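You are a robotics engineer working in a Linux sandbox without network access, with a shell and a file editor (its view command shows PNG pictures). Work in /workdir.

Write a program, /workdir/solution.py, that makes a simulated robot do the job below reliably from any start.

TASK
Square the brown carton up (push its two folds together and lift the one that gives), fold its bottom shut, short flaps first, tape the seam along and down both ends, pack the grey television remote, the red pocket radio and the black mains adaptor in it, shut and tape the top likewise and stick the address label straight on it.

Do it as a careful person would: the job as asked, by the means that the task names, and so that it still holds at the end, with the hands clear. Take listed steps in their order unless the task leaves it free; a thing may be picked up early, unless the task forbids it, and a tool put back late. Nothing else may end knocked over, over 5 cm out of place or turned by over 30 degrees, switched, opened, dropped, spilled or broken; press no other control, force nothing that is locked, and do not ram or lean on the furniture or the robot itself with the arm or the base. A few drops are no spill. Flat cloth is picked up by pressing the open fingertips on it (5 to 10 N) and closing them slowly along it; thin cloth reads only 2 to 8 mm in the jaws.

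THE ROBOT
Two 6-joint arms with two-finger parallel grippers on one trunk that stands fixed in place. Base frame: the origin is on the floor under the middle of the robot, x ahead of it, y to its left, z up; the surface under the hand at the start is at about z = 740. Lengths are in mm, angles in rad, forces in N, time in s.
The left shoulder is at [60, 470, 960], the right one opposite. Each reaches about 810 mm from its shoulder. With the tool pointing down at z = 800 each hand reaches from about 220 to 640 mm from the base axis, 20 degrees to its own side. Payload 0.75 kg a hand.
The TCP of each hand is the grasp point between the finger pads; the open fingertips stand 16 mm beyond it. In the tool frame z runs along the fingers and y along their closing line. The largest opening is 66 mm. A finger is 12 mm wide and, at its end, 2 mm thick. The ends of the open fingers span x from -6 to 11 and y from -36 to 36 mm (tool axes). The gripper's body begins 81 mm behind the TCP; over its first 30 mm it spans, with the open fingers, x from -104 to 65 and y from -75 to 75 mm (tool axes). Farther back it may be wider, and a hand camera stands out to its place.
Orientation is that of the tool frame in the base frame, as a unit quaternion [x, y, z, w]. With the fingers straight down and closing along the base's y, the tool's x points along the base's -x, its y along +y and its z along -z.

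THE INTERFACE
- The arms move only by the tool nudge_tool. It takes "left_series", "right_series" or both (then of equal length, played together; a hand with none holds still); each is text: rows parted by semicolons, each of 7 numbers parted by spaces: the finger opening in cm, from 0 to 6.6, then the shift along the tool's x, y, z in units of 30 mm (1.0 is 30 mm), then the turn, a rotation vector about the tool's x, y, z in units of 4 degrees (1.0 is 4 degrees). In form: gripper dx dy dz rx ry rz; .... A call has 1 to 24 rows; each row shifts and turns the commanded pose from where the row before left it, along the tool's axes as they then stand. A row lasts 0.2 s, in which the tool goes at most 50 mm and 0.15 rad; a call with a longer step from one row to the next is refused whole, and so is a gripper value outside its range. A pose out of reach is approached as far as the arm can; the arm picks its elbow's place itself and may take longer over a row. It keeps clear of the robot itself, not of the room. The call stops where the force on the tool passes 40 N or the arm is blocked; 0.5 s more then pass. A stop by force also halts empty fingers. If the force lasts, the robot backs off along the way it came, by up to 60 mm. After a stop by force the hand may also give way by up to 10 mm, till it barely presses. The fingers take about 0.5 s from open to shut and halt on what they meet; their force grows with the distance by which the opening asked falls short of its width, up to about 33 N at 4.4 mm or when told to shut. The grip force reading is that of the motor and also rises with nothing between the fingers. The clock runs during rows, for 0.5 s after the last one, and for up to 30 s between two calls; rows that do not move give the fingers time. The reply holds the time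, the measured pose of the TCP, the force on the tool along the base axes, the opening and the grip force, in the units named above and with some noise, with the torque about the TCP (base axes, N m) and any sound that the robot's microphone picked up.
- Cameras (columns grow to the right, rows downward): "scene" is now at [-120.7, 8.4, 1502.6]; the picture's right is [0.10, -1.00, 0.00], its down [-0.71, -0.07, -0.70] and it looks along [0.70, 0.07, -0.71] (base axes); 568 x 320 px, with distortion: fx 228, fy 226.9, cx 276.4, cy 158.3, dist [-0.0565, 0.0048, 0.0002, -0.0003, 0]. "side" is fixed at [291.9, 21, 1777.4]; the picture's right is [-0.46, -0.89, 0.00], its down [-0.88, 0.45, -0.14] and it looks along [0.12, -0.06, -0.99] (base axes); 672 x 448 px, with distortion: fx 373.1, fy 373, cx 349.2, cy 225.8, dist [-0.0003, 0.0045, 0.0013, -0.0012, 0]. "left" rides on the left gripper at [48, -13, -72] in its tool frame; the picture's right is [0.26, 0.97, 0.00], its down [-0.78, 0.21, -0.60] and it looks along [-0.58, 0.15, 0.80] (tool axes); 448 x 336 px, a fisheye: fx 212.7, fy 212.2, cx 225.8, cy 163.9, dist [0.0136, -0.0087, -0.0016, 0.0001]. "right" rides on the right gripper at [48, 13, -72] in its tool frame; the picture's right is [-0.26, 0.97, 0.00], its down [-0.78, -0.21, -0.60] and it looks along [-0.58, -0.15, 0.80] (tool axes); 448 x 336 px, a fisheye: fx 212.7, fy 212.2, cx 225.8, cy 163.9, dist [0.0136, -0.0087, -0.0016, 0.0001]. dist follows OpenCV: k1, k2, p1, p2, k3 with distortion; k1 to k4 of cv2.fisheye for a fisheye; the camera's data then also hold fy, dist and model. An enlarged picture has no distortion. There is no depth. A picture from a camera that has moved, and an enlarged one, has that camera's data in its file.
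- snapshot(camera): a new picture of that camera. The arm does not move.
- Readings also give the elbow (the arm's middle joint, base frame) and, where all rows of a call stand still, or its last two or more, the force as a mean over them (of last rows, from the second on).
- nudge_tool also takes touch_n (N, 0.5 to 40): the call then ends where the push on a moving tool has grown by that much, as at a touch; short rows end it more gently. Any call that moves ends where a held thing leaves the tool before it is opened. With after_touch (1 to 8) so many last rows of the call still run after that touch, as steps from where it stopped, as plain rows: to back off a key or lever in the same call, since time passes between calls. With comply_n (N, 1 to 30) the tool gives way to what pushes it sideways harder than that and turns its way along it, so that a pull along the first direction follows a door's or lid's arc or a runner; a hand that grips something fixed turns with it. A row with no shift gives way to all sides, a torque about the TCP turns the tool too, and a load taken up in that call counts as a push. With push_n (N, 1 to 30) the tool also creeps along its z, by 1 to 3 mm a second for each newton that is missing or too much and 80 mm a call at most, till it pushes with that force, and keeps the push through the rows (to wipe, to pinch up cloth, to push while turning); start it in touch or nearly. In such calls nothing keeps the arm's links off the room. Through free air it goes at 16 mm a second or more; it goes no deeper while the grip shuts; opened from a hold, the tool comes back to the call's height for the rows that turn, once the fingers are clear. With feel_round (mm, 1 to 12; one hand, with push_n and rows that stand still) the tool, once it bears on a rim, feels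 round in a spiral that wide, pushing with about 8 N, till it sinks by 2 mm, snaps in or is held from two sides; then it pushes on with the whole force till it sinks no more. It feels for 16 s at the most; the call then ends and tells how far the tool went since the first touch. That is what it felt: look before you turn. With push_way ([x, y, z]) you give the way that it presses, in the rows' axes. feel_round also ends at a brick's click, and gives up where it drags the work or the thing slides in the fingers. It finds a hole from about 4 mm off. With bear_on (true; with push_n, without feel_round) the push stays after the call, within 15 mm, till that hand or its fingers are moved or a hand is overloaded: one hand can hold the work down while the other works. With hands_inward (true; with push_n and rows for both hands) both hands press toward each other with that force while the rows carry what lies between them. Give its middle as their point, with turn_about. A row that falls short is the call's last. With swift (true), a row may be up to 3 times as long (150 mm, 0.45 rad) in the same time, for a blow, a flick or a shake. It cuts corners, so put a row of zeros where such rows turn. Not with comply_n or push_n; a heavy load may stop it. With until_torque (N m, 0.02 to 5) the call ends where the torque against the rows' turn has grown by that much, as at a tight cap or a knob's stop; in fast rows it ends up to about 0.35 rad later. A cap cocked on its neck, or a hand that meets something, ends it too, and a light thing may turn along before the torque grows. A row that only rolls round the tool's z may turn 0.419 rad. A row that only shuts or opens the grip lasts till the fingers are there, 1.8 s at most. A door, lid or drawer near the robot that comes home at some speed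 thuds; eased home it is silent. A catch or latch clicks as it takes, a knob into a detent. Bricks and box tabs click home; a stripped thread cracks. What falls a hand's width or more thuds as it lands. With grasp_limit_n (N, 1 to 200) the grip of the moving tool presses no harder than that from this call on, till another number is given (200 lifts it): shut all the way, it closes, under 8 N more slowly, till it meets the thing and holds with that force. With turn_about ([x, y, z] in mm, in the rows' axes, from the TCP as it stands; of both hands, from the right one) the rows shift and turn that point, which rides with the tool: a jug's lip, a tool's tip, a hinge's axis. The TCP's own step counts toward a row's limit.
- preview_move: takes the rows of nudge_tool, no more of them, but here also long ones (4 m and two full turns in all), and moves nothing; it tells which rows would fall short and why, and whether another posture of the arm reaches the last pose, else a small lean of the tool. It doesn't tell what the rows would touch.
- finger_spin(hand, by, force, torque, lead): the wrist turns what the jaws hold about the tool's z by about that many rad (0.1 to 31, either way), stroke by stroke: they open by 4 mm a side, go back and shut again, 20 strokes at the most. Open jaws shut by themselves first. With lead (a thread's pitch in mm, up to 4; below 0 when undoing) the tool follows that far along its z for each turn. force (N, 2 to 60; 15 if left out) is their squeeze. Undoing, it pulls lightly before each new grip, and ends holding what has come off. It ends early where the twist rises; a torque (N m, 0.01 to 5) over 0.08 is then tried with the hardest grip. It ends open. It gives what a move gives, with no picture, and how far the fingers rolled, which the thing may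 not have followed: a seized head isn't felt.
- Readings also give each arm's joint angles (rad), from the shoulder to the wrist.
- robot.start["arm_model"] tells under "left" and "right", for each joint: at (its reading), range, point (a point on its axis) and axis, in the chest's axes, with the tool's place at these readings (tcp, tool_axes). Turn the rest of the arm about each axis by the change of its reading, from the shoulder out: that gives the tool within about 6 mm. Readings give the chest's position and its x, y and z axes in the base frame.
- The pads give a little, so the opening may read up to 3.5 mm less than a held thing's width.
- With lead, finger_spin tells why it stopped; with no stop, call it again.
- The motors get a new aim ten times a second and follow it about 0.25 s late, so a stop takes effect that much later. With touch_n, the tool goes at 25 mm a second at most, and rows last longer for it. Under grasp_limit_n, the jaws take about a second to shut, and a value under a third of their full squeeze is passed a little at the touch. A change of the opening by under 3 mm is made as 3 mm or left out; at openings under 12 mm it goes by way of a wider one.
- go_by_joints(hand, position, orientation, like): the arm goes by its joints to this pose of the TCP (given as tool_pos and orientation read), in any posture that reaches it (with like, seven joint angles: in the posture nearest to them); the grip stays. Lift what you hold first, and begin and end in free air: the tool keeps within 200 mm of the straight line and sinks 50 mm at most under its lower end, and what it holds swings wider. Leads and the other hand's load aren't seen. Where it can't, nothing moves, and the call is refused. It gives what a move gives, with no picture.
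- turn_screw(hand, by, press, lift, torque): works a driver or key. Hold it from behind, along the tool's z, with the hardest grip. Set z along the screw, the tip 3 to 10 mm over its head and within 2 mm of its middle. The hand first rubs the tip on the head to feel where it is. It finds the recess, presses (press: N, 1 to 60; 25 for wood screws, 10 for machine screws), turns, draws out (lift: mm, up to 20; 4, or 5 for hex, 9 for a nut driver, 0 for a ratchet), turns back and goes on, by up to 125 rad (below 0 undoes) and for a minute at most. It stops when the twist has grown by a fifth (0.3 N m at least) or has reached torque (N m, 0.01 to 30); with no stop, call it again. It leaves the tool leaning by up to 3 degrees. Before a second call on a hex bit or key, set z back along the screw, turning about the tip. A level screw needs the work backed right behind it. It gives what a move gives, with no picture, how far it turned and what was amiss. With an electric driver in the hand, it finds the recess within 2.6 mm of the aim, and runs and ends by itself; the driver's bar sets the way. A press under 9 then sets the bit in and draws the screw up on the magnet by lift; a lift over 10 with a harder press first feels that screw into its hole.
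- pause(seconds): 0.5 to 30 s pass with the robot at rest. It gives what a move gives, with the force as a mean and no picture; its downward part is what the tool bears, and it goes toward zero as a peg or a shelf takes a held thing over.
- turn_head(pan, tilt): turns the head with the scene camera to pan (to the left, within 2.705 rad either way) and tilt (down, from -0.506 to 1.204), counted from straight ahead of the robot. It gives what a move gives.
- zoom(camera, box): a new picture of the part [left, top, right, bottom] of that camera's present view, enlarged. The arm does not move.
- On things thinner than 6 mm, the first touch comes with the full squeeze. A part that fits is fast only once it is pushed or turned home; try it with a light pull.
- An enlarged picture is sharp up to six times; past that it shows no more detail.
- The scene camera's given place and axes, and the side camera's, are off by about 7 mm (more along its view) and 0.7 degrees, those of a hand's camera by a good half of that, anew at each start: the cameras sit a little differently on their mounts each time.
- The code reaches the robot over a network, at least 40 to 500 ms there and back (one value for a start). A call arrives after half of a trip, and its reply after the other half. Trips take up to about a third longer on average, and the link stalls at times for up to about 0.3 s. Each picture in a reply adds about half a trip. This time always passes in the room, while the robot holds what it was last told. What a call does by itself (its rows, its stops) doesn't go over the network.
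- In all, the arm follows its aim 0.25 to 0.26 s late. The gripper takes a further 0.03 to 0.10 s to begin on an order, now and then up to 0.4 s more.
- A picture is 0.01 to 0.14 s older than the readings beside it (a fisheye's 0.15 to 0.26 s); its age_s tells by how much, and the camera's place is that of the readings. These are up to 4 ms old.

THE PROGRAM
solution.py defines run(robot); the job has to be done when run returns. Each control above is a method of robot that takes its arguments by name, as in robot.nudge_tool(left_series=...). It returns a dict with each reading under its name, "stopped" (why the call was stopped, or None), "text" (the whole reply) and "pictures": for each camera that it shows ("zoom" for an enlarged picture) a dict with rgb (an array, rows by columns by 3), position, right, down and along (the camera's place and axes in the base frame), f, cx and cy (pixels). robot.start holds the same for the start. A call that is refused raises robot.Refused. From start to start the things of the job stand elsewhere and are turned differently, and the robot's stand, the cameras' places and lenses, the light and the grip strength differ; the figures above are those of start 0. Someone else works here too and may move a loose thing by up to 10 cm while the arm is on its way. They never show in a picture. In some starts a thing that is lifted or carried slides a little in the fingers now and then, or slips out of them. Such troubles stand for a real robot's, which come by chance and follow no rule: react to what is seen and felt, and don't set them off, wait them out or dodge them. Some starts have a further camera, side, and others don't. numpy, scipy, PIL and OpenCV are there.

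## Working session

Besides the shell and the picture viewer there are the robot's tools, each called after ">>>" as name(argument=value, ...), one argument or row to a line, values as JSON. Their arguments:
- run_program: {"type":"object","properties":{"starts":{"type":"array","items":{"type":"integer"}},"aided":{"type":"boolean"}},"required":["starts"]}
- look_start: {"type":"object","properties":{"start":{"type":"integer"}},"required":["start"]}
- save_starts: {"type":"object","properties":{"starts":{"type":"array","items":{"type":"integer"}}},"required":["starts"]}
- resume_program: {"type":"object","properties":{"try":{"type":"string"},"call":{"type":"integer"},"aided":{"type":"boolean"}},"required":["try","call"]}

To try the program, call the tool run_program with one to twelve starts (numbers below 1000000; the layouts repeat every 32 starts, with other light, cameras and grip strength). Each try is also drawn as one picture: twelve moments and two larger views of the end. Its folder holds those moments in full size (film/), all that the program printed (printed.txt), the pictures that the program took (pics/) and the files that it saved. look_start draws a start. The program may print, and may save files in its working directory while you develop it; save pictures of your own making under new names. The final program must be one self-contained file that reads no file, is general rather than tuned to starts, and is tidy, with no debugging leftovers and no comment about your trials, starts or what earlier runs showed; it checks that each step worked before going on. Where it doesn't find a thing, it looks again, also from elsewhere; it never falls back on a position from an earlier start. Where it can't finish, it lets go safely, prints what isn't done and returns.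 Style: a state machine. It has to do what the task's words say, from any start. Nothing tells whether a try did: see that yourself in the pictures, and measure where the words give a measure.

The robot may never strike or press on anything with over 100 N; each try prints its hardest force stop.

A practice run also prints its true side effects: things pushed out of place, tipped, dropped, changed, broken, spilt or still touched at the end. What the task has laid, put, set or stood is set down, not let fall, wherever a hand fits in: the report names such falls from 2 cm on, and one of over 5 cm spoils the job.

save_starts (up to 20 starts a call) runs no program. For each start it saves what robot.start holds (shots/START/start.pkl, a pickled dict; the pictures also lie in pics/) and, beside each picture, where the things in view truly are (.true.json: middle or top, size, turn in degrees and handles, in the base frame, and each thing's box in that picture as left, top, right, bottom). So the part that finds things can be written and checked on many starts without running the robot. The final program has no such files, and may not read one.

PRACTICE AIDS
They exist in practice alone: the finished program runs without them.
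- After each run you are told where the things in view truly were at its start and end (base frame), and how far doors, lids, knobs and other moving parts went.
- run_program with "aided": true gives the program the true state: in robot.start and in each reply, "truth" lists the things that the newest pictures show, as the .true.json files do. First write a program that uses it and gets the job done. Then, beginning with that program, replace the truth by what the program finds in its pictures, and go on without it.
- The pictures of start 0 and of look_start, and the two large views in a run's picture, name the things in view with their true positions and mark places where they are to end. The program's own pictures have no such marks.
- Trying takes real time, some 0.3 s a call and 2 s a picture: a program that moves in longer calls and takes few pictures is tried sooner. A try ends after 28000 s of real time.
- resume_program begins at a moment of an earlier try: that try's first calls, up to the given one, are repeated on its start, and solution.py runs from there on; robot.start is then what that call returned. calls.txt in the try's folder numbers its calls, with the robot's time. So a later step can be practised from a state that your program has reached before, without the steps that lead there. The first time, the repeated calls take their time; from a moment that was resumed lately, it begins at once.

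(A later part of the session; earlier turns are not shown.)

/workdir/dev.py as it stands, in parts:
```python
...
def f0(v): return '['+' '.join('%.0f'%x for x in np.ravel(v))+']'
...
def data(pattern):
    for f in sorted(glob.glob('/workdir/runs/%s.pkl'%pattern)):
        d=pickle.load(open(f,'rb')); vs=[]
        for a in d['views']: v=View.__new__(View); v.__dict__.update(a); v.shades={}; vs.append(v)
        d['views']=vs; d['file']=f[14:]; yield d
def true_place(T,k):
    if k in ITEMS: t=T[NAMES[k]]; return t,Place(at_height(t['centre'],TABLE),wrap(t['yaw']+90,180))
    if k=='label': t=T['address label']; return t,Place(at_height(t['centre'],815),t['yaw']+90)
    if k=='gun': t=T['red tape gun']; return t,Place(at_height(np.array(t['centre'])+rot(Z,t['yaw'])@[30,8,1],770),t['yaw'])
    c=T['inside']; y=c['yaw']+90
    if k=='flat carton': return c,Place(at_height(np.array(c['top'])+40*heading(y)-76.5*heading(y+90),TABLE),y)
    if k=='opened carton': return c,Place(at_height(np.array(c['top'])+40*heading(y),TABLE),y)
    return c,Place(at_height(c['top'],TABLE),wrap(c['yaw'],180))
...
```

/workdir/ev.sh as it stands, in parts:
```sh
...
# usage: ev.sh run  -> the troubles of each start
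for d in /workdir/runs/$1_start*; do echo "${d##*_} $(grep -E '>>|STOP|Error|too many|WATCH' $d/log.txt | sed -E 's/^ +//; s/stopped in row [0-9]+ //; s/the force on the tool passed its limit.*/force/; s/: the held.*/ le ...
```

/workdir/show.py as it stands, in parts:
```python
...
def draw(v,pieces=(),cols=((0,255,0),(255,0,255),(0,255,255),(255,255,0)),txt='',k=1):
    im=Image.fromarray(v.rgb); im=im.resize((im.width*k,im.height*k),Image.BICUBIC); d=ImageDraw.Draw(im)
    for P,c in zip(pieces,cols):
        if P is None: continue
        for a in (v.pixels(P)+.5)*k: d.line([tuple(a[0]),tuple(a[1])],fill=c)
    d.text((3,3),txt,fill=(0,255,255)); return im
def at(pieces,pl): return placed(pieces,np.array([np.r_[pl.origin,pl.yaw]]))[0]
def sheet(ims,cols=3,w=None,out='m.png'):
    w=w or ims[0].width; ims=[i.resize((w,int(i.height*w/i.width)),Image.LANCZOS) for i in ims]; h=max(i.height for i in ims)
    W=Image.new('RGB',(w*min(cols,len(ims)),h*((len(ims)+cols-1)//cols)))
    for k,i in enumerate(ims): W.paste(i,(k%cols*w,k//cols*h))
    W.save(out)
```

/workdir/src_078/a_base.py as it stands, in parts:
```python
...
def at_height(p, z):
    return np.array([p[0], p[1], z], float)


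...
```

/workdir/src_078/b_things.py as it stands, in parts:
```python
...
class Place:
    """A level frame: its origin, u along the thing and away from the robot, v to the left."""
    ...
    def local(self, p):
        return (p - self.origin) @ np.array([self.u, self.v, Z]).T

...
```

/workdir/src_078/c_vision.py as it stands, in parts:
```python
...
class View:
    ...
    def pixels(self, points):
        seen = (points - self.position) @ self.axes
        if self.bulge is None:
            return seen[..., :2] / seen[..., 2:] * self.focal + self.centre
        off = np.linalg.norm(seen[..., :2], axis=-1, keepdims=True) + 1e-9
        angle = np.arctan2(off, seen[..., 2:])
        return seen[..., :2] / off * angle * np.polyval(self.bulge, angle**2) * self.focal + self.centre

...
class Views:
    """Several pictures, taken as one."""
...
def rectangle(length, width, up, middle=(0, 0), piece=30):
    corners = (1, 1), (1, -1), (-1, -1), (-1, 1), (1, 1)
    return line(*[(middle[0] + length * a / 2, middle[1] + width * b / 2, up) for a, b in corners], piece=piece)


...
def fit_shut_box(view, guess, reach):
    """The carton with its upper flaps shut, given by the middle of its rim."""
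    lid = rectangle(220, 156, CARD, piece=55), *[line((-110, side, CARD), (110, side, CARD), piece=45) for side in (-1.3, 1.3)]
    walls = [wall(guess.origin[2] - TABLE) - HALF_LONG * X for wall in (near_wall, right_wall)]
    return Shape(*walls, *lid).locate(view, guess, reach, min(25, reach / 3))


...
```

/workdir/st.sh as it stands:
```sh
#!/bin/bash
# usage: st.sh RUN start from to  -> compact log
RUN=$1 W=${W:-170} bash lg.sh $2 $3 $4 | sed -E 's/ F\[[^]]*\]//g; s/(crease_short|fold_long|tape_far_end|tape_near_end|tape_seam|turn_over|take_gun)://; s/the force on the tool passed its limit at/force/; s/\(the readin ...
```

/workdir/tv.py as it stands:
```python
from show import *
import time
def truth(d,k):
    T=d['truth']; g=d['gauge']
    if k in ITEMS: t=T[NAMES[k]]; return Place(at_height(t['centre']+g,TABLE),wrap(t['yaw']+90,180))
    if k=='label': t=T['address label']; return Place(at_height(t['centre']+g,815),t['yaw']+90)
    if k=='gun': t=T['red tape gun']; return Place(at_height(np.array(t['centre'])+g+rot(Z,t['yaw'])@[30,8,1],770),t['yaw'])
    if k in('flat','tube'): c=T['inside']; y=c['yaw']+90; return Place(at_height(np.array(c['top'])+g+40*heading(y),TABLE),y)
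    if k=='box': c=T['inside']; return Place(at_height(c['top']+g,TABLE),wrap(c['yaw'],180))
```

```bash
cd /workdir && for s in 66 73 74 67 78; do echo "--- $s"; grep -E 'see shut|see open|^== |>>' runs/078_start$s/log.txt | sed -E 's/np.float64//g' | awk '/== fold_long/{f=1} f' | cut -c1-110 | head -44; done
```

```text
--- 66
== fold_long call 129 t 232
== take_gun call 144 t 257
  #146 see shut carton (2) [351 -149] y1 s0.38 err[14 12] 8.4
== tape call 156 t 274
  #158 >> roller [ 2. 19.  0.] 0.89
  #160 >> roller [3. 1. 0.] 0.88
  #179 >> roller [5. 0. 0.] 0.74
== return_gun call 206 t 335
== check_tape call 217 t 361
  #219 see shut carton (2) [346 -166] y-6 s0.43 err[9 -1] 0.1
  #226 >> covered 0.6153846153846154 0.5 0.0
== fold_long call 226 t 376
== take_gun call 239 t 398
  #241 see shut carton (2) [350 -162] y-3 s0.37 err[12 2] 2.6
== tape call 251 t 415
  #253 >> roller [ 6. 19.  0.] 0.87
  #255 >> roller [6. 2. 0.] 0.9
  #273 >> roller [0. 6. 0.] 0.8
== return_gun call 300 t 474
== check_tape call 310 t 500
  #312 see shut carton (2) [343 -161] y-6 s0.39 err[8 -2] 0.1
  #319 >> covered 1.0 1.0 1.0
== turn_over call 319 t 515
== find_side call 339 t 548
== spread call 340 t 548
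  #341 see open carton (1) [351 -189] y-10 s0.69 [-1 6 2 -2] err[2 1] 1.2
== pack call 348 t 569
  #349 see open carton (1) [349 -180] y-12 s0.64 [-2 5 -15 -29] err[3 -0] -0.3
== pack call 367 t 592
  #368 see open carton (1) [347 -180] y-12 s0.65 [25 4 -15 -28] err[1 -1] -0.2
  #388 >> stowed remote [ 5. 39.  0.] 0 0.8
== pack call 389 t 623
  #390 see open carton (1) [345 -177] y-13 s0.68 [79 3 -15 -27] err[-1 -0] 0.7
== pack call 407 t 647
  #408 see open carton (1) [346 -177] y-13 s0.65 [25 4 -15 -28] err[0 -0] 0.7
  #427 >> stowed adaptor [ -3. -25.   0.] -5 0.8
== pack call 428 t 680
  #429 see open carton (1) [346 -177] y-13 s0.65 [-2 4 -15 -28] err[0 -2] 0.6
== pack call 445 t 701
  #446 see open carton (1) [345 -178] y-13 s0.65 [-2 4 -16 -27] err[-0 -2] 0.5
  #464 >> stowed radio [  1. -43.  30.] -91 0.57
== pack call 465 t 735
  #466 see open carton (1) [347 -177] y-13 s0.65 [-2 5 -15 -28] err[1 -2] 0.8
== fold_short call 473 t 745
--- 73
== fold_long call 132 t 231
== take_gun call 144 t 252
  #146 see shut carton (2) [359 -168] y-8 s0.40 err[-3 -2] -0.2
== tape call 156 t 268
  #158 >> roller [-1.  4.  0.] 0.88
  #160 >> roller [-1.  0.  0.] 0.9
  #176 >> roller [47.  2.  0.] 0.71
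== return_gun call 202 t 324
== check_tape call 213 t 349
  #215 see shut carton (2) [361 -166] y-8 s0.43 err[-0 -2] 0.2
  #222 >> covered 0.6153846153846154 0.5 1.0
== fold_long call 222 t 364
== take_gun call 234 t 385
  #236 see shut carton (2) [359 -147] y1 s0.37 err[-3 13] 8.6
== tape call 246 t 402
  #248 >> roller [2. 6. 0.] 0.85
  #250 >> roller [1. 1. 0.] 0.85
  #264 >> roller [-2. -1.  0.] 0.85
== return_gun call 290 t 456
== check_tape call 300 t 480
  #302 see shut carton (2) [362 -163] y-8 s0.41 err[1 -2] 0.3
  #309 >> covered 1.0 0.5 1.0
== fold_long call 309 t 495
== take_gun call 321 t 516
  #323 see shut carton (2) [360 -146] y0 s0.37 err[-3 12] 8.3
== tape call 333 t 533
  #335 >> roller [-4. 16.  0.] 0.81
  #337 >> roller [-3.  3.  0.] 0.8
  #353 >> roller [-3. -1.  0.] 0.84
== return_gun call 381 t 591
== check_tape call 391 t 614
  #393 see shut carton (2) [365 -155] y-5 s0.41 err[1 -1] 0.8
  #400 >> covered 1.0 0.5 1.0
== fold_long call 400 t 630
== take_gun call 412 t 650
  #414 see shut carton (2) [364 -140] y2 s0.37 err[-0 10] 7.6
== tape call 424 t 667
  #426 >> roller [ 1. 16.  0.] 0.81
  #428 >> roller [ 1. -0.  0.] 0.82
  #445 >> roller [5. 2. 0.] 0.78
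== return_gun call 470 t 722
== check_tape call 480 t 746
  #482 see shut carton (2) [365 -150] y-5 s0.42 err[1 -2] -0.0
  #489 >> covered 1.0 0.5 1.0
--- 74
== fold_long call 156 t 260
== take_gun call 172 t 286
  #174 see shut carton (2) [390 -175] y-8 s0.42 err[9 1] -1.1
== tape call 184 t 303
  #186 >> roller [-6.  9.  0.] 0.9
  #188 >> roller [-4.  0.  0.] 0.87
  #205 >> roller [30. 10.  0.] 0.83
== return_gun call 231 t 360
== check_tape call 242 t 384
  #244 see shut carton (2) [389 -167] y-7 s0.40 err[10 2] 0.0
  #251 >> covered 0.8461538461538461 0.25 1.0
== fold_long call 251 t 399
== take_gun call 264 t 422
  #266 see shut carton (2) [388 -157] y-2 s0.37 err[9 10] 5.2
== tape call 276 t 438
  #278 >> roller [-1. 12.  0.] 0.88
  #280 >> roller [-2.  1.  0.] 0.86
  #297 >> roller [17.  2.  0.] 0.79
== return_gun call 323 t 496
== check_tape call 333 t 520
  #335 see shut carton (2) [390 -163] y-7 s0.35 err[11 1] -0.3
  #342 >> covered 0.9230769230769231 1.0 1.0
== turn_over call 342 t 535
== find_side call 363 t 568
== spread call 364 t 568
  #365 see open carton (1) [408 -190] y-10 s0.69 [-4 4 2 -1] err[1 3] 0.5
== pack call 372 t 590
  #373 see open carton (1) [408 -181] y-11 s0.66 [12 8 -15 -28] err[3 3] 0.5
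  #384 >> pack: the radio is not in the jaws
== pack call 388 t 613
  #389 see open carton (1) [399 -192] y-8 s0.65 [16 -3 -11 -27] err[-1 3] -0.1
== pack call 409 t 638
  #410 see open carton (1) [396 -191] y-8 s0.63 [18 -8 -11 -27] err[-4 4] -0.0
  #430 >> stowed adaptor [ -1. -26.   0.] -1 0.8
== pack call 431 t 668
  #432 see open carton (1) [399 -192] y-8 s0.62 [20 -3 -11 -27] err[-1 3] -0.1
== pack call 450 t 697
  #451 see open carton (1) [397 -193] y-8 s0.63 [-3 -4 -9 -27] err[-3 4] -0.4
== pack call 466 t 718
  #467 see open carton (1) [399 -195] y-8 s0.60 [-3 -4 -11 -28] err[-1 2] 0.1
  #486 >> stowed remote [ 4. 38.  0.] 1 0.77
== pack call 487 t 747
  #488 see open carton (1) [395 -191] y-9 s0.65 [-2 85 -12 -28] err[-5 5] -1.2
  #505 >> stowed radio [13. -9. 30.] -91 0.75
--- 67
== fold_long call 179 t 384
== take_gun call 191 t 408
  #193 see shut carton (2) [405 -169] y-8 s0.44 err[-2 1] -0.4
== tape call 203 t 427
  #205 >> roller [8. 9. 0.] 0.87
  #207 >> roller [4. 1. 0.] 0.86
  #225 >> roller [44.  3.  0.] 0.73
== return_gun call 250 t 491
== check_tape call 261 t 517
  #263 see shut carton (2) [403 -169] y-9 s0.41 err[-4 1] -1.0
  #270 >> covered 0.8461538461538461 1.0 1.0
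== turn_over call 270 t 534
== find_side call 291 t 571
== spread call 292 t 571
  #293 see open carton (1) [410 -193] y-10 s0.72 [-3 6 -1 -2] err[-2 2] -0.4
== pack call 300 t 594
  #301 see open carton (1) [409 -186] y-12 s0.68 [14 6 -16 -31] err[-0 3] -0.3
== pack call 318 t 619
  #319 see open carton (1) [407 -185] y-12 s0.69 [17 6 -16 -31] err[-2 4] -0.1
  #341 >> stowed remote [ 2. 38.  0.] 1 0.79
== pack call 342 t 655
  #343 see open carton (1) [401 -185] y-15 s0.66 [18 2 -16 -31] err[-1 3] -0.8
== pack call 360 t 682
  #361 see open carton (1) [399 -186] y-15 s0.67 [16 1 -17 -29] err[-3 2] -1.1
  #380 >> stowed adaptor [  1. -25.   0.] 0 0.79
== pack call 381 t 716
  #382 see open carton (1) [401 -186] y-15 s0.68 [18 3 -17 -30] err[-1 2] -1.0
  #400 >> stowed radio [  1. -12.  30.] -90 0.76
== pack call 401 t 752
  #402 see open carton (1) [400 -184] y-15 s0.67 [6 4 -16 -27] err[-2 4] -0.7
== fold_short call 402 t 752
  #403 see open carton (1) [400 -185] y-15 s0.67 [5 2 -17 -27] err[-2 3] -0.8
  #426 see open carton (1) [400 -188] y-15 s0.73 [91 3 -15 -31] err[-1 2] -0.0
  #427 see open carton (1) [400 -188] y-15 s0.70 [89 2 -15 -32] err[-1 2] -0.1
  #450 see open carton (1) [398 -189] y-17 s0.76 [87 83 -18 -28] err[-4 1] -0.5
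== fold_long call 450 t 868
== take_gun call 464 t 895
  #466 see shut carton (2) [399 -185] y-17 s0.45 err[-4 2] -0.4
== tape call 476 t 914
  #478 >> roller [11. -2.  0.] 0.85
  #480 >> roller [-1.  0.  0.] 0.9
  #496 >> roller [3. 4. 0.] 0.89
== return_gun call 522 t 977
== check_tape call 533 t 1002
--- 78
== fold_long call 127 t 247
== take_gun call 140 t 272
  #142 see shut carton (2) [359 -163] y-10 s0.40 err[-0 3] -1.5
== tape call 152 t 290
  #154 >> roller [ 3. 14.  0.] 0.81
  #156 >> roller [ 4. -0.  0.] 0.85
  #174 >> roller [20.  6.  0.] 0.86
== return_gun call 200 t 353
== check_tape call 210 t 380
  #212 see shut carton (2) [358 -161] y-10 s0.38 err[-0 3] -1.3
  #219 >> covered 1.0 1.0 1.0
== turn_over call 219 t 395
== find_side call 239 t 431
== spread call 240 t 431
  #241 see open carton (1) [363 -189] y-10 s0.70 [-3 5 2 -2] err[3 5] -0.4
== pack call 248 t 453
  #249 see open carton (1) [360 -180] y-13 s0.60 [25 5 -15 -27] err[2 3] 0.3
== pack call 266 t 477
  #267 see open carton (1) [360 -181] y-13 s0.58 [24 5 -16 -25] err[2 2] -0.1
  #287 >> stowed remote [-2. 39.  0.] 0 0.75
== pack call 288 t 510
  #289 see open carton (1) [359 -177] y-14 s0.61 [81 4 -15 -27] err[3 3] 0.0
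  #302 >> pack: the arm was stopped in row 5 (left hand): the held thing left the tool; the commanded pose is 
== pack call 313 t 546
  #314 see open carton (1) [359 -177] y-14 s0.61 [81 4 -16 -25] err[2 3] -0.2
== pack call 331 t 571
  #332 see open carton (1) [358 -176] y-13 s0.58 [79 3 7 -28] err[1 5] 0.6
  #349 >> stowed adaptor [  4. -24.   0.] 0 0.87
== pack call 350 t 603
  #351 see open carton (1) [359 -175] y-14 s0.59 [-2 3 -13 -29] err[2 6] 0.2
== pack call 365 t 624
  #366 see open carton (1) [360 -177] y-14 s0.60 [-4 5 -15 -25] err[3 4] 0.1
  #382 >> stowed radio [ -0. -12.  30.] -90 0.75
== pack call 383 t 658
  #384 see open carton (1) [358 -176] y-14 s0.60 [10 3 -15 -26] err[1 4] -0.1
== fold_short call 384 t 658
  #385 see open carton (1) [355 -179] y-15 s0.56 [5 -4 4 11] err[-2 1] -0.8
  #406 see open carton (1) [354 -181] y-15 s0.57 [91 -8 5 -24] err[2 2] -1.0
  #407 see open carton (1) [351 -181] y-15 s0.65 [88 1 -17 -24] err[-1 2] -1.1
  #428 see open carton (1) [351 -177] y-18 s0.66 [89 86 -17 -24] err[-0 1] -1.2
== fold_long call 428 t 770
== take_gun call 443 t 798
  #445 see shut carton (2) [353 -174] y-18 s0.40 err[4 2] -0.1
== tape call 455 t 816
```

```bash
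cd /workdir && cat t5.py show.py | head -80; ls runs/078_start73/data | head -50
```

```text
from show import *
from tv import truth
ims=[]
for d in data('*/data/*_shut-carton'):
    T=truth(d,'box'); rim=835.5 if d['upright'] else 907.5; T=Place(at_height(T.origin,rim),T.yaw)
    vs=d['views'][:2]; n=d['file'].replace('data/','').replace('_shut-carton.pkl','').replace('start','')
    g=Place(T.at(8,-9),T.yaw+3)
    r=[]
    for v in (Views(*vs),vs[0],vs[1]):
        p=fit_shut_box(v,g,24); r.append('%s %s %.2f'%(f0(T.local(p.origin)[:2]),f1(p.yaw-T.yaw),p.score))
    print(n,d['state'][:9],int(d['upright']),'%.0f'%(d['t']-d['truth']['inside']['t']),' | '.join(r))
    if d['state']=='take_gun' and len(ims)<12:
        lid = [rectangle(220, 156, CARD, piece=55)]+[wall(rim - TABLE) - HALF_LONG * X for wall in (near_wall, right_wall)]
        P=at(np.concatenate(lid),T)
        ims.append(draw(vs[0],[],txt=n))
        c=vs[1].pixels(T.origin); im=draw(vs[1],[],k=3); ims.append(im.crop((c[0]*3-300,c[1]*3-170,c[0]*3+300,c[1]*3+230)))
sheet(ims[:8],4,400)
from dev import *
from PIL import Image, ImageDraw
def draw(v,pieces=(),cols=((0,255,0),(255,0,255),(0,255,255),(255,255,0)),txt='',k=1):
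    im=Image.fromarray(v.rgb); im=im.resize((im.width*k,im.height*k),Image.BICUBIC); d=ImageDraw.Draw(im)
    for P,c in zip(pieces,cols):
        if P is None: continue
        for a in (v.pixels(P)+.5)*k: d.line([tuple(a[0]),tuple(a[1])],fill=c)
    d.text((3,3),txt,fill=(0,255,255)); return im
def at(pieces,pl): return placed(pieces,np.array([np.r_[pl.origin,pl.yaw]]))[0]
def sheet(ims,cols=3,w=None,out='m.png'):
    w=w or ims[0].width; ims=[i.resize((w,int(i.height*w/i.width)),Image.LANCZOS) for i in ims]; h=max(i.height for i in ims)
    W=Image.new('RGB',(w*min(cols,len(ims)),h*((len(ims)+cols-1)//cols)))
    for k,i in enumerate(ims): W.paste(i,(k%cols*w,k//cols*h))
    W.save(out)
033_label.pkl
035_flat-carton.pkl
037_remote.pkl
039_radio.pkl
041_adaptor.pkl
043_gun.pkl
051_flat-carton.pkl
052_remote.pkl
053_radio.pkl
054_adaptor.pkl
055_gun.pkl
071_after-square.pkl
072_opened-carton.pkl
073_remote.pkl
074_radio.pkl
075_adaptor.pkl
086_open-carton.pkl
087_open-carton.pkl
110_open-carton.pkl
111_open-carton.pkl
132_open-carton.pkl
146_shut-carton.pkl
147_gun.pkl
151_gun.pkl
202_after-tape.pkl
215_shut-carton.pkl
222_after-check_tape.pkl
236_shut-carton.pkl
237_gun.pkl
241_gun.pkl
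290_after-tape.pkl
302_shut-carton.pkl
309_after-check_tape.pkl
323_shut-carton.pkl
324_gun.pkl
328_gun.pkl
381_after-tape.pkl
393_shut-carton.pkl
400_after-check_tape.pkl
414_shut-carton.pkl
415_gun.pkl
419_gun.pkl
470_after-tape.pkl
482_shut-carton.pkl
491_after-check_tape.pkl
493_shut-carton.pkl
502_after-check_tape.pkl
```

```bash
cd /workdir && cat > t9.py <<'EOF'
from show import *
import sys
ims=[]
for pat in sys.argv[1:]:
  for d in data(pat):
    c,T=true_place(d['truth'],'box'); rim=835.5 if d['upright'] else 907.5; T=Place(at_height(T.origin+d['gauge'],rim),T.yaw)
    vs=d['views'][:2]; P=Place(d['place']['origin'],d['place']['yaw'])
    lid = [rectangle(220, 156, CARD, piece=55)]+[wall(rim - TABLE) - HALF_LONG * X for wall in (near_wall, right_wall)]
    L=np.concatenate(lid)
    ims.append(draw(vs[0],[at(L,T),at(L,P)],txt=d['file']))
    c=vs[1].pixels(T.origin); im=draw(vs[1],[at(L,T),at(L,P)],k=3); ims.append(im.crop((c[0]*3-300,c[1]*3-170,c[0]*3+300,c[1]*3+330)))
sheet(ims[:8],2,560)
EOF
python3 t9.py '078_start73/data/236_shut-carton' '078_start66/data/146_shut-carton'
```

```text
(no output)
```

View /workdir/m.png

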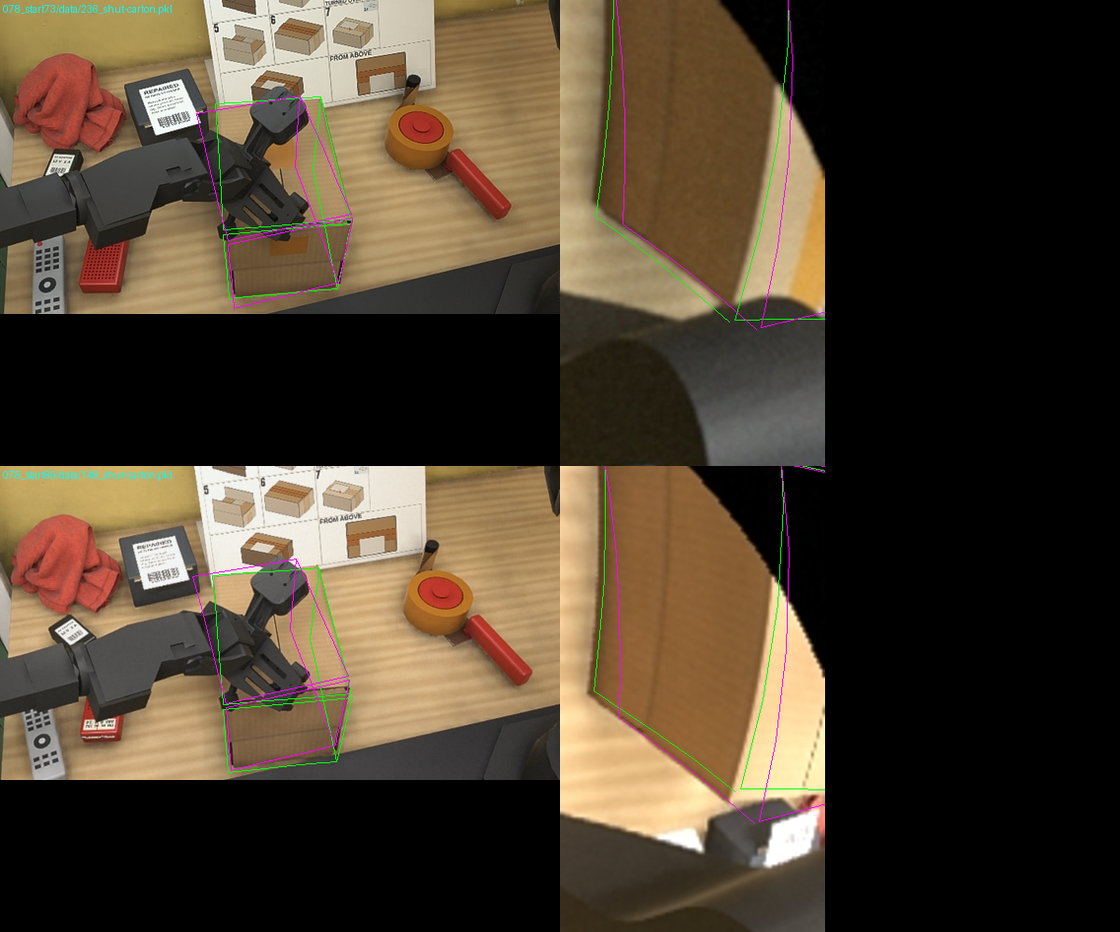

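```bash
cd /workdir && cat > t10.py <<'EOF'
from show import *
import sys
for d in data(sys.argv[1]):
    if d['state']!='take_gun' or not d['place']: continue
    c,T=true_place(d['truth'],'box'); rim=835.5 if d['upright'] else 907.5; T=Place(at_height(T.origin+d['gauge'],rim),T.yaw)
    vs=d['views'][:2]; P=Place(d['place']['origin'],d['place']['yaw']); G=Place(d['box']['origin'],d['box']['yaw'])
    r=[]
    for v in (Views(*vs),vs[0],vs[1]):
        p=fit_shut_box(v,T,6); q=fit_shut_box(v,G,24); r.append('%s %.1f %.2f / %s %.1f %.2f'%(f0(T.local(p.origin)[:2]),p.yaw-T.yaw,p.score,f0(T.local(q.origin)[:2]),q.yaw-T.yaw,q.score))
    print(d['file'][9:11],d['file'][17:20],int(d['upright']),'prior',f0(T.local(G.origin)[:2]),'%.1f'%(G.yaw-T.yaw),'|',' | '.join(r))
EOF
python3 t10.py '078*/data/*_shut-carton'
```

```text
64 141 0 prior [5 -3] 0.7 | [3 -3] -0.3 0.45 / [2 -3] -0.0 0.45 | [7 -3] 0.3 0.47 / [7 -3] 0.3 0.47 | [2 -5] 1.4 0.51 / [1 -5] 1.9 0.50
64 462 1 prior [-2 8] 1.2 | [-2 -3] 0.7 0.42 / [-3 -3] 0.7 0.43 | [-3 -3] 0.6 0.39 / [-3 -3] 0.8 0.38 | [-1 -3] 1.2 0.49 / [-8 -11] 6.3 0.50
64 541 1 prior [-1 -3] -0.2 | [-1 -3] -0.2 0.34 / [0 -3] -0.4 0.34 | [-0 -3] -0.7 0.29 / [2 -0] 0.4 0.30 | [-8 -7] 0.7 0.42 / [-7 -7] 1.0 0.42
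64 619 1 prior [-4 -3] 0.1 | [-4 -3] -0.1 0.36 / [-3 -3] -0.0 0.35 | [-4 -1] 1.0 0.33 / [-4 -1] 1.0 0.33 | [-9 -8] 1.2 0.44 / [-8 -8] 0.7 0.43
65 142 0 prior [2 -5] -0.8 | [-3 2] 0.2 0.45 / [-3 2] -0.3 0.46 | [-3 2] 0.2 0.44 / [1 1] -0.0 0.46 | [-3 1] 0.5 0.48 / [-4 0] 1.5 0.48
65 443 1 prior [-0 -2] -0.2 | [2 0] 0.0 0.42 / [3 0] -0.1 0.41 | [3 1] 0.3 0.44 / [4 1] 0.2 0.44 | [2 -0] -0.5 0.41 / [-5 -1] 0.6 0.40
65 535 1 prior [-0 0] -0.0 | [1 1] 0.2 0.38 / [2 1] 0.5 0.37 | [2 1] 0.4 0.38 / [2 1] 0.5 0.38 | [1 -2] 1.9 0.40 / [0 -0] 2.3 0.39
66 146 0 prior [12 -8] 0.7 | [7 0] -0.5 0.38 / [12 13] 8.4 0.38 | [-1 -1] 0.7 0.31 / [15 1] 1.7 0.39 | [4 -6] 1.4 0.51 / [3 -7] 2.4 0.51
66 241 0 prior [8 -2] 0.1 | [9 -0] -0.7 0.37 / [12 3] 2.6 0.37 | [9 -0] -0.7 0.34 / [1 16] 8.5 0.40 | [2 -8] 1.1 0.52 / [3 -9] 1.5 0.52
66 533 1 prior [3 -4] 0.4 | [-1 -11] 0.9 0.34 / [-1 -12] -0.2 0.33 | [5 0] 0.7 0.36 / [8 0] 1.0 0.38 | [-2 -6] 1.3 0.46 / [-1 -9] 2.7 0.45
66 610 1 prior [7 -2] 0.6 | [5 -3] -1.2 0.33 / [5 -3] -1.2 0.33 | [6 -1] 0.0 0.37 / [7 -0] 0.6 0.38 | [-4 -10] 1.6 0.44 / [-6 -12] 3.7 0.44
66 689 1 prior [3 -1] 0.5 | [-0 -2] 0.3 0.33 / [4 4] 3.6 0.32 | [9 -1] 0.3 0.34 / [8 1] 2.2 0.32 | [2 -6] 1.0 0.42 / [1 -5] 0.9 0.42
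67 193 0 prior [-1 -9] -1.4 | [-5 1] -0.7 0.43 / [-2 1] -0.4 0.44 | [-2 0] -0.4 0.47 / [-2 1] -0.6 0.47 | [-6 2] 0.5 0.46 / [-7 2] 1.3 0.45
67 466 1 prior [-4 -4] -0.5 | [-1 2] 1.6 0.44 / [-5 1] -0.4 0.45 | [-4 1] -0.9 0.46 / [-4 1] -1.0 0.46 | [-3 2] 1.2 0.49 / [-3 2] 0.8 0.49
67 558 1 prior [-1 0] -1.0 | [1 1] -0.1 0.38 / [-0 1] -0.5 0.39 | [0 1] -0.1 0.37 / [-0 -10] -6.3 0.38 | [-0 2] -0.6 0.43 / [1 3] -0.6 0.44
67 650 1 prior [-0 -0] -1.0 | [0 1] -0.4 0.40 / [-1 -23] -1.1 0.35 | [0 1] -0.1 0.38 / [0 -24] 0.1 0.36 | [-1 2] -0.7 0.42 / [0 2] -1.1 0.42
67 743 1 prior [-0 -0] -0.9 | [-1 1] -1.1 0.39 / [-2 1] -0.3 0.39 | [-1 1] -1.1 0.37 / [-1 -23] -1.1 0.37 | [-1 -1] 1.5 0.44 / [-2 1] 0.4 0.44
69 157 0 prior [13 -6] -1.0 | [10 2] -0.5 0.40 / [6 2] -0.7 0.41 | [10 2] -0.5 0.42 / [10 1] -0.6 0.42 | [3 -3] 0.8 0.46 / [3 -2] 0.9 0.46
69 475 1 prior [-1 -3] 0.4 | [1 1] 0.1 0.39 / [1 1] 0.6 0.38 | [2 2] 0.9 0.40 / [2 2] 0.8 0.41 | [-1 -2] -0.2 0.43 / [-6 -5] 3.2 0.41
69 497 1 prior [1 1] 0.6 | [1 1] 0.1 0.34 / [1 1] 0.3 0.35 | [3 1] 0.6 0.34 / [20 -18] -0.3 0.34 | [1 -0] 0.2 0.38 / [0 0] -0.5 0.38
69 570 1 prior [4 89] -2.9 | [-1 1] 0.0 0.32 / [15 89] -1.0 0.35 | [-3 2] 0.3 0.26 / [24 83] 3.3 0.32 | [-1 -2] 0.9 0.42 / [2 85] 2.3 0.43
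70 191 0 prior [15 -7] -2.6 | [8 -0] 0.2 0.40 / [12 -1] 0.7 0.43 | [8 0] 0.0 0.45 / [6 9] 6.4 0.45 | [9 -3] 2.2 0.44 / [16 -3] -0.3 0.46
70 507 1 prior [15 69] -13.3 | [1 1] 1.1 0.36 / [6 56] -6.0 0.27 | [2 3] 1.0 0.42 / [7 85] -8.8 0.26 | [5 -2] -0.4 0.42 / [8 56] -6.4 0.37
71 237 0 prior [8 -2] -3.6 | [1 2] -1.3 0.41 / [1 2] -1.3 0.41 | [3 4] 1.5 0.38 / [3 5] 1.2 0.38 | [-3 -3] 1.7 0.49 / [1 -1] 0.3 0.50
71 520 1 prior [3 -4] -0.4 | [-4 1] -0.7 0.36 / [-3 1] 0.3 0.35 | [4 2] 0.6 0.38 / [-4 2] 0.0 0.34 | [-4 -3] 0.4 0.43 / [-6 -4] 2.1 0.42
73 146 0 prior [2 -7] -0.3 | [0 -3] -0.2 0.40 / [-2 -2] -0.2 0.40 | [1 -2] 0.3 0.45 / [0 -3] -0.1 0.45 | [-10 -6] -1.9 0.45 / [-12 -4] 2.8 0.46
73 236 0 prior [-0 -6] 0.2 | [-2 -2] 0.0 0.36 / [-5 13] 8.6 0.37 | [1 -2] 0.4 0.41 / [1 -2] 0.3 0.41 | [-10 -7] -0.6 0.46 / [-12 -8] 1.9 0.48
73 323 0 prior [1 -5] 0.3 | [1 -2] 0.2 0.36 / [-4 11] 8.3 0.37 | [1 -1] 0.9 0.39 / [-7 12] 8.8 0.39 | [-10 -7] 0.8 0.48 / [-11 -7] 1.7 0.48
73 414 0 prior [2 -5] 0.8 | [2 -2] 0.0 0.37 / [-1 10] 7.6 0.37 | [2 -2] 0.1 0.40 / [2 -2] 0.1 0.40 | [-10 -6] 0.0 0.45 / [-21 -31] 3.6 0.45
74 174 0 prior [17 7] -1.4 | [9 3] -0.7 0.42 / [9 2] -1.1 0.42 | [9 3] -0.6 0.45 / [9 3] -0.5 0.44 | [8 0] -1.7 0.43 / [8 4] -4.9 0.43
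74 266 0 prior [10 1] 0.0 | [9 2] -1.3 0.34 / [8 11] 5.2 0.37 | [8 6] 1.9 0.32 / [8 13] 5.8 0.40 | [11 -3] -0.8 0.42 / [16 -4] -1.5 0.42
74 552 1 prior [-7 -12] -0.3 | [2 3] 0.2 0.42 / [3 2] 0.5 0.42 | [3 2] 0.7 0.46 / [3 2] 0.5 0.46 | [6 -2] -1.6 0.45 / [6 -3] -2.1 0.45
74 625 1 prior [4 3] -0.1 | [3 3] -0.2 0.36 / [3 3] -0.2 0.36 | [4 2] 0.3 0.42 / [3 3] -0.2 0.40 | [-6 -5] 0.1 0.48 / [1 -4] 0.6 0.47
78 142 0 prior [4 -3] -1.2 | [-0 3] -1.5 0.40 / [-1 3] -1.5 0.40 | [2 3] -0.7 0.37 / [2 2] -2.3 0.36 | [-0 4] -2.1 0.47 / [-6 1] 0.0 0.47
78 445 1 prior [1 -0] -0.2 | [3 3] -0.6 0.40 / [3 3] -0.1 0.40 | [2 4] -0.8 0.37 / [3 3] -0.6 0.37 | [3 3] -0.5 0.44 / [-2 -4] 2.1 0.43
78 526 1 prior [2 3] -1.0 | [3 3] -1.2 0.33 / [2 3] -1.1 0.33 | [2 4] -0.8 0.31 / [13 -9] -10.1 0.30 | [3 3] -1.5 0.37 / [3 3] -1.5 0.37
78 616 1 prior [3 2] -0.7 | [2 3] -0.8 0.31 / [1 -2] 2.2 0.30 | [-0 -5] -1.2 0.29 / [1 -12] 6.0 0.29 | [4 2] -0.3 0.35 / [-6 -11] 8.4 0.38
80 143 0 prior [3 -3] 0.2 | [4 -2] -0.1 0.38 / [5 -2] -0.4 0.40 | [5 -2] -0.2 0.43 / [9 10] 8.5 0.44 | [1 -2] -1.3 0.41 / [-0 -3] -0.4 0.41
80 427 1 prior [-5 -1] 0.3 | [-4 -1] -0.1 0.42 / [-3 -1] -0.3 0.42 | [-4 -1] -0.1 0.44 / [-3 -1] -0.1 0.44 | [7 -4] 0.1 0.45 / [-10 -4] -0.2 0.46
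85 145 0 prior [-3 -5] -0.6 | [1 2] -0.1 0.36 / [1 1] -0.7 0.36 | [1 1] -0.2 0.42 / [2 1] -0.3 0.43 | [-11 1] -0.4 0.35 / [-31 5] -4.0 0.41
```

```bash
cd /workdir && ls runs/*/data/*_shut-carton.pkl | wc -l; cat > t11.py <<'EOF'
from show import *
ims=[]; seen=set()
for d in list(data('0[6-7]*/data/*_shut-carton'))[::-1]:
    if d['state']!='take_gun' or not d['place'] or (d['start'],d['upright']) in seen or d['start'] in (65,67,71,73,80,85): continue
    if d['upright']!=(len(seen)%2==1): continue
    if any(s==d['start'] for s,u in seen): continue
    seen.add((d['start'],d['upright']))
    vs=d['views'][:2]; P=Place(d['place']['origin'],d['place']['yaw'])
    c=vs[0].pixels(P.origin); im=draw(vs[0],[],txt=''); ims.append(im.crop((c[0]-170,c[1]-150,c[0]+170,c[1]+190)))
    ims.append(draw(vs[1],[],txt=d['file'][:11]))
sheet(ims[:20],4,340)
EOF
python3 t11.py
```

```text
113
```

View /workdir/m.png

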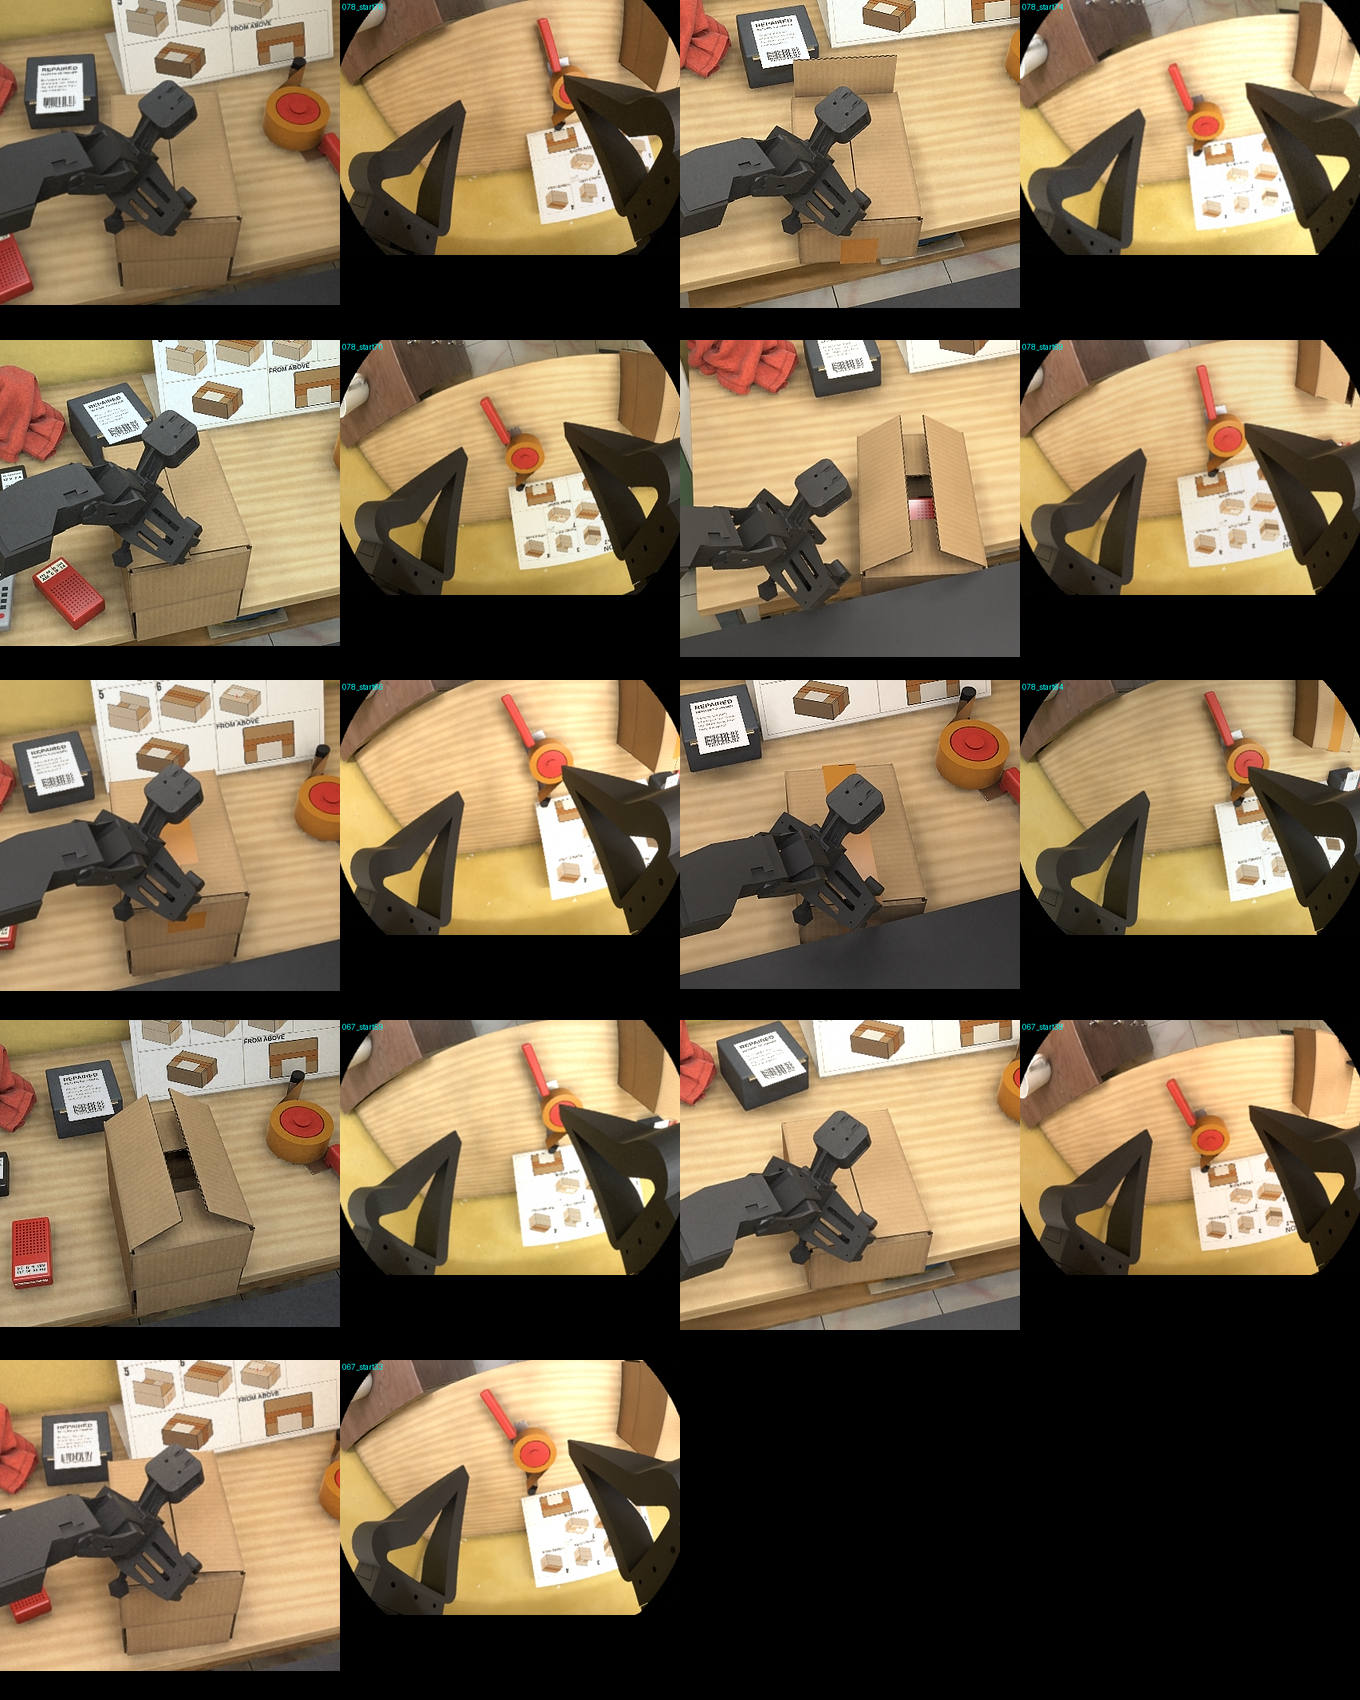

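```bash
cd /workdir && cat lg.sh; grep -nE '^== ' runs/078_start74/log.txt | tail -12; W=190 ./st.sh 078 74 505 556
```

```text
#!/bin/bash
# usage: lg.sh start from to   (call numbers)
d=$(ls -d /workdir/runs/${RUN:-*}_start$1 | sort -V | tail -1)
awk -v a=${2:-0} -v b=${3:-99999} '{n=$0; if(match(n,/#[0-9]+/)){k=substr(n,RSTART+1,RLENGTH-1)+0}} k>=a&&k<=b' $d/log.txt | sed -E 's/ w(66|50|60|40)//g; s/^ +#[0-9]+ /   /; s/stopped in row [0-9]+ //; s/ e\[-?[012] -?[012] -?[012]\]//g' | cut -c1-${W:-190}
455:== pack call 466 t 718
477:== pack call 487 t 747
497:== pack call 506 t 775
499:== fold_short call 507 t 775
523:== fold_long call 532 t 827
541:== take_gun call 550 t 856
553:== tape call 562 t 873
597:== check_tape call 600 t 924
603:== fold_long call 609 t 939
618:== take_gun call 623 t 963
630:== tape call 635 t 980
673:== check_tape call 672 t 1030
   >> stowed radio [13. -9. 30.] -91 0.75
#506 stow:676 |R[330 -537 1053] || in[402 -195 748] y-8 sq92 bt-28
== pack call 506 t 775
   see open carton (1) [399 -193] y-9 s0.66 [6 -2 -13 -27] err[-1 3] -0.8
== fold_short call 507 t 775
   see open carton (1) [398 -193] y-9 s0.65 [-2 -5 -13 -27] err[-2 3] -0.9
#509 290 |R[292 -167 931] w51 || in[402 -195 748] y-8 sq92 bt-28 ft-16
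#510 291 |R[289 -169 884] w51
#511 292 |R[289 -169 884] w3 || in[401 -194 748] y-8 sq92 bt-28 ft-16 lt-2
#512 293 |R[312 -170 880] w3 || in[400 -191 748] y-8 sq92 bt-28 ft-16 lt22
#513 294 |R[333 -174 865] w3 || in[400 -191 748] y-8 sq92 bt-28 ft-16 lt49
#514 296 |R[332 -174 864] w16 || in[400 -191 748] y-8 sq92 bt-28 ft-16 lt44
#515 297 |R[338 -174 851] w17 || in[400 -191 748] y-8 sq92 bt-28 ft-16 lt56
#516 296 |R[337 -174 851] w35 || in[400 -191 748] y-8 sq92 bt-28 ft-16 lt45
#517 297 |R[350 -176 840] w35 || in[400 -191 748] y-8 sq92 bt-28 ft-16 lt68
#518 296 |R[351 -177 839] w45 || in[400 -191 748] y-8 sq92 bt-28 ft-16 lt65
#519 297 |R[356 -177 836] w45 || in[400 -191 748] y-8 sq92 bt-28 ft-16 lt80
#520 298 |R[357 -178 825] w45 || in[400 -191 748] y-8 sq92 bt-28 ft-16 lt95
#521 299 |R[301 -170 909] w52 || in[396 -192 748] y-7 sq92 bt-28 ft-16 lt47
#522 300 |R[301 -167 842] w52 || in[396 -192 748] y-7 sq92 bt-28 ft-16 lt72
#523 301 |R[299 -167 810] w52 || in[396 -192 748] y-7 sq92 bt-28 ft-16 lt116
   STOP (right hand) left
#525 302 |R[298 -168 807] w22 || in[399 -193 748] y-7 sq92 bt-28 ft-16 lt138
#527 304 |R[299 -170 808] w44 || in[399 -193 748] y-7 sq92 bt-28 ft-16 lt124
#528 305 |R[304 -170 934] e[-1 -0 3] w44 || in[398 -194 748] y-6 sq92 bt-28 ft-16 lt81
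#529 fold_short:244 |R[326 -541 1056] e[-3 -2 1] || in[398 -194 748] y-6 sq92 bt-28 lt81
   see open carton (1) [393 -191] y-7 s0.71 [84 86 -14 -28] err[-3 4] -1.0
   see open carton (1) [394 -192] y-7 s0.72 [85 86 -15 -27] err[-2 3] -1.3
== fold_long call 532 t 827
#533 335 |L[420 -32 933] e[2 0 7] |R[375 -335 926] || in[398 -194 748] y-6 sq92 bt-28 ft-16 lt81
#534 336 |L[418 -48 882] e[2 1 7] |R[377 -319 877]
#535 339 |L[414 -75 885] |R[380 -294 883] e[-1 -0 -3] || in[398 -192 748] y-7 sq92 bt-18 ft-16 lt81
#536 339 |L[412 -90 890] |R[383 -277 890] || in[398 -188 748] y-7 sq92 bt-4 ft-2 lt81
#537 339 |L[414 -107 888] e[6 4 -1] w59 |R[387 -261 888] e[2 -4 0] || in[402 -179 748] y-7 sq92 bt3 ft22 lt81
   STOP (left hand): force 40 N 
   STOP (left hand): force 40 N 
   STOP (left hand): force 40 N 
#541 339 |L[413 -126 889] e[7 3 9] w59 |R[389 -237 886] e[1 1 6] || in[406 -181 748] y-8 sq90 bt25 ft35 lt84
#542 339 |L[401 -149 877] e[-3 -5 10] w59 |R[391 -216 873] e[1 7 7] || in[404 -180 748] y-7 sq90 bt46 ft58 lt87
#543 339 |L[398 -159 855] e[-5 -6 6] w59 |R[389 -210 852] e[-1 4 3] || in[404 -180 748] y-7 sq90 bt67 ft78
#544 340 |L[396 -158 848] e[-7 -4 2] |R[390 -208 835] e[-1 3 -0] || in[404 -180 748] y-7 sq90 ft83
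#545 341 |L[332 -178 844] e[7 5 -3] w61 || in[404 -180 748] y-7 sq90 ft86
#546 342 |L[325 -182 840] w61 || in[404 -180 748] y-7 sq90
#547 343 |L[323 -182 839]
#548 345 |R[386 -249 898] e[-0 2 3]
#549 346 |R[328 -538 1057] || in[404 -180 748] y-7 sq90 bt88
== take_gun call 550 t 856
   see shut carton (2) [405 -179] y-6 s0.42 err[3 2] 0.5
   see gun (1) [550 -560] y3 s0.90 err[5 8] -0.1 old
#554 366 |R[455 -591 838]
#555 367 |R[455 -592 809] || in[404 -180 748] y-7 sq90 bt87
#556 368 |R[455 -591 808]
```

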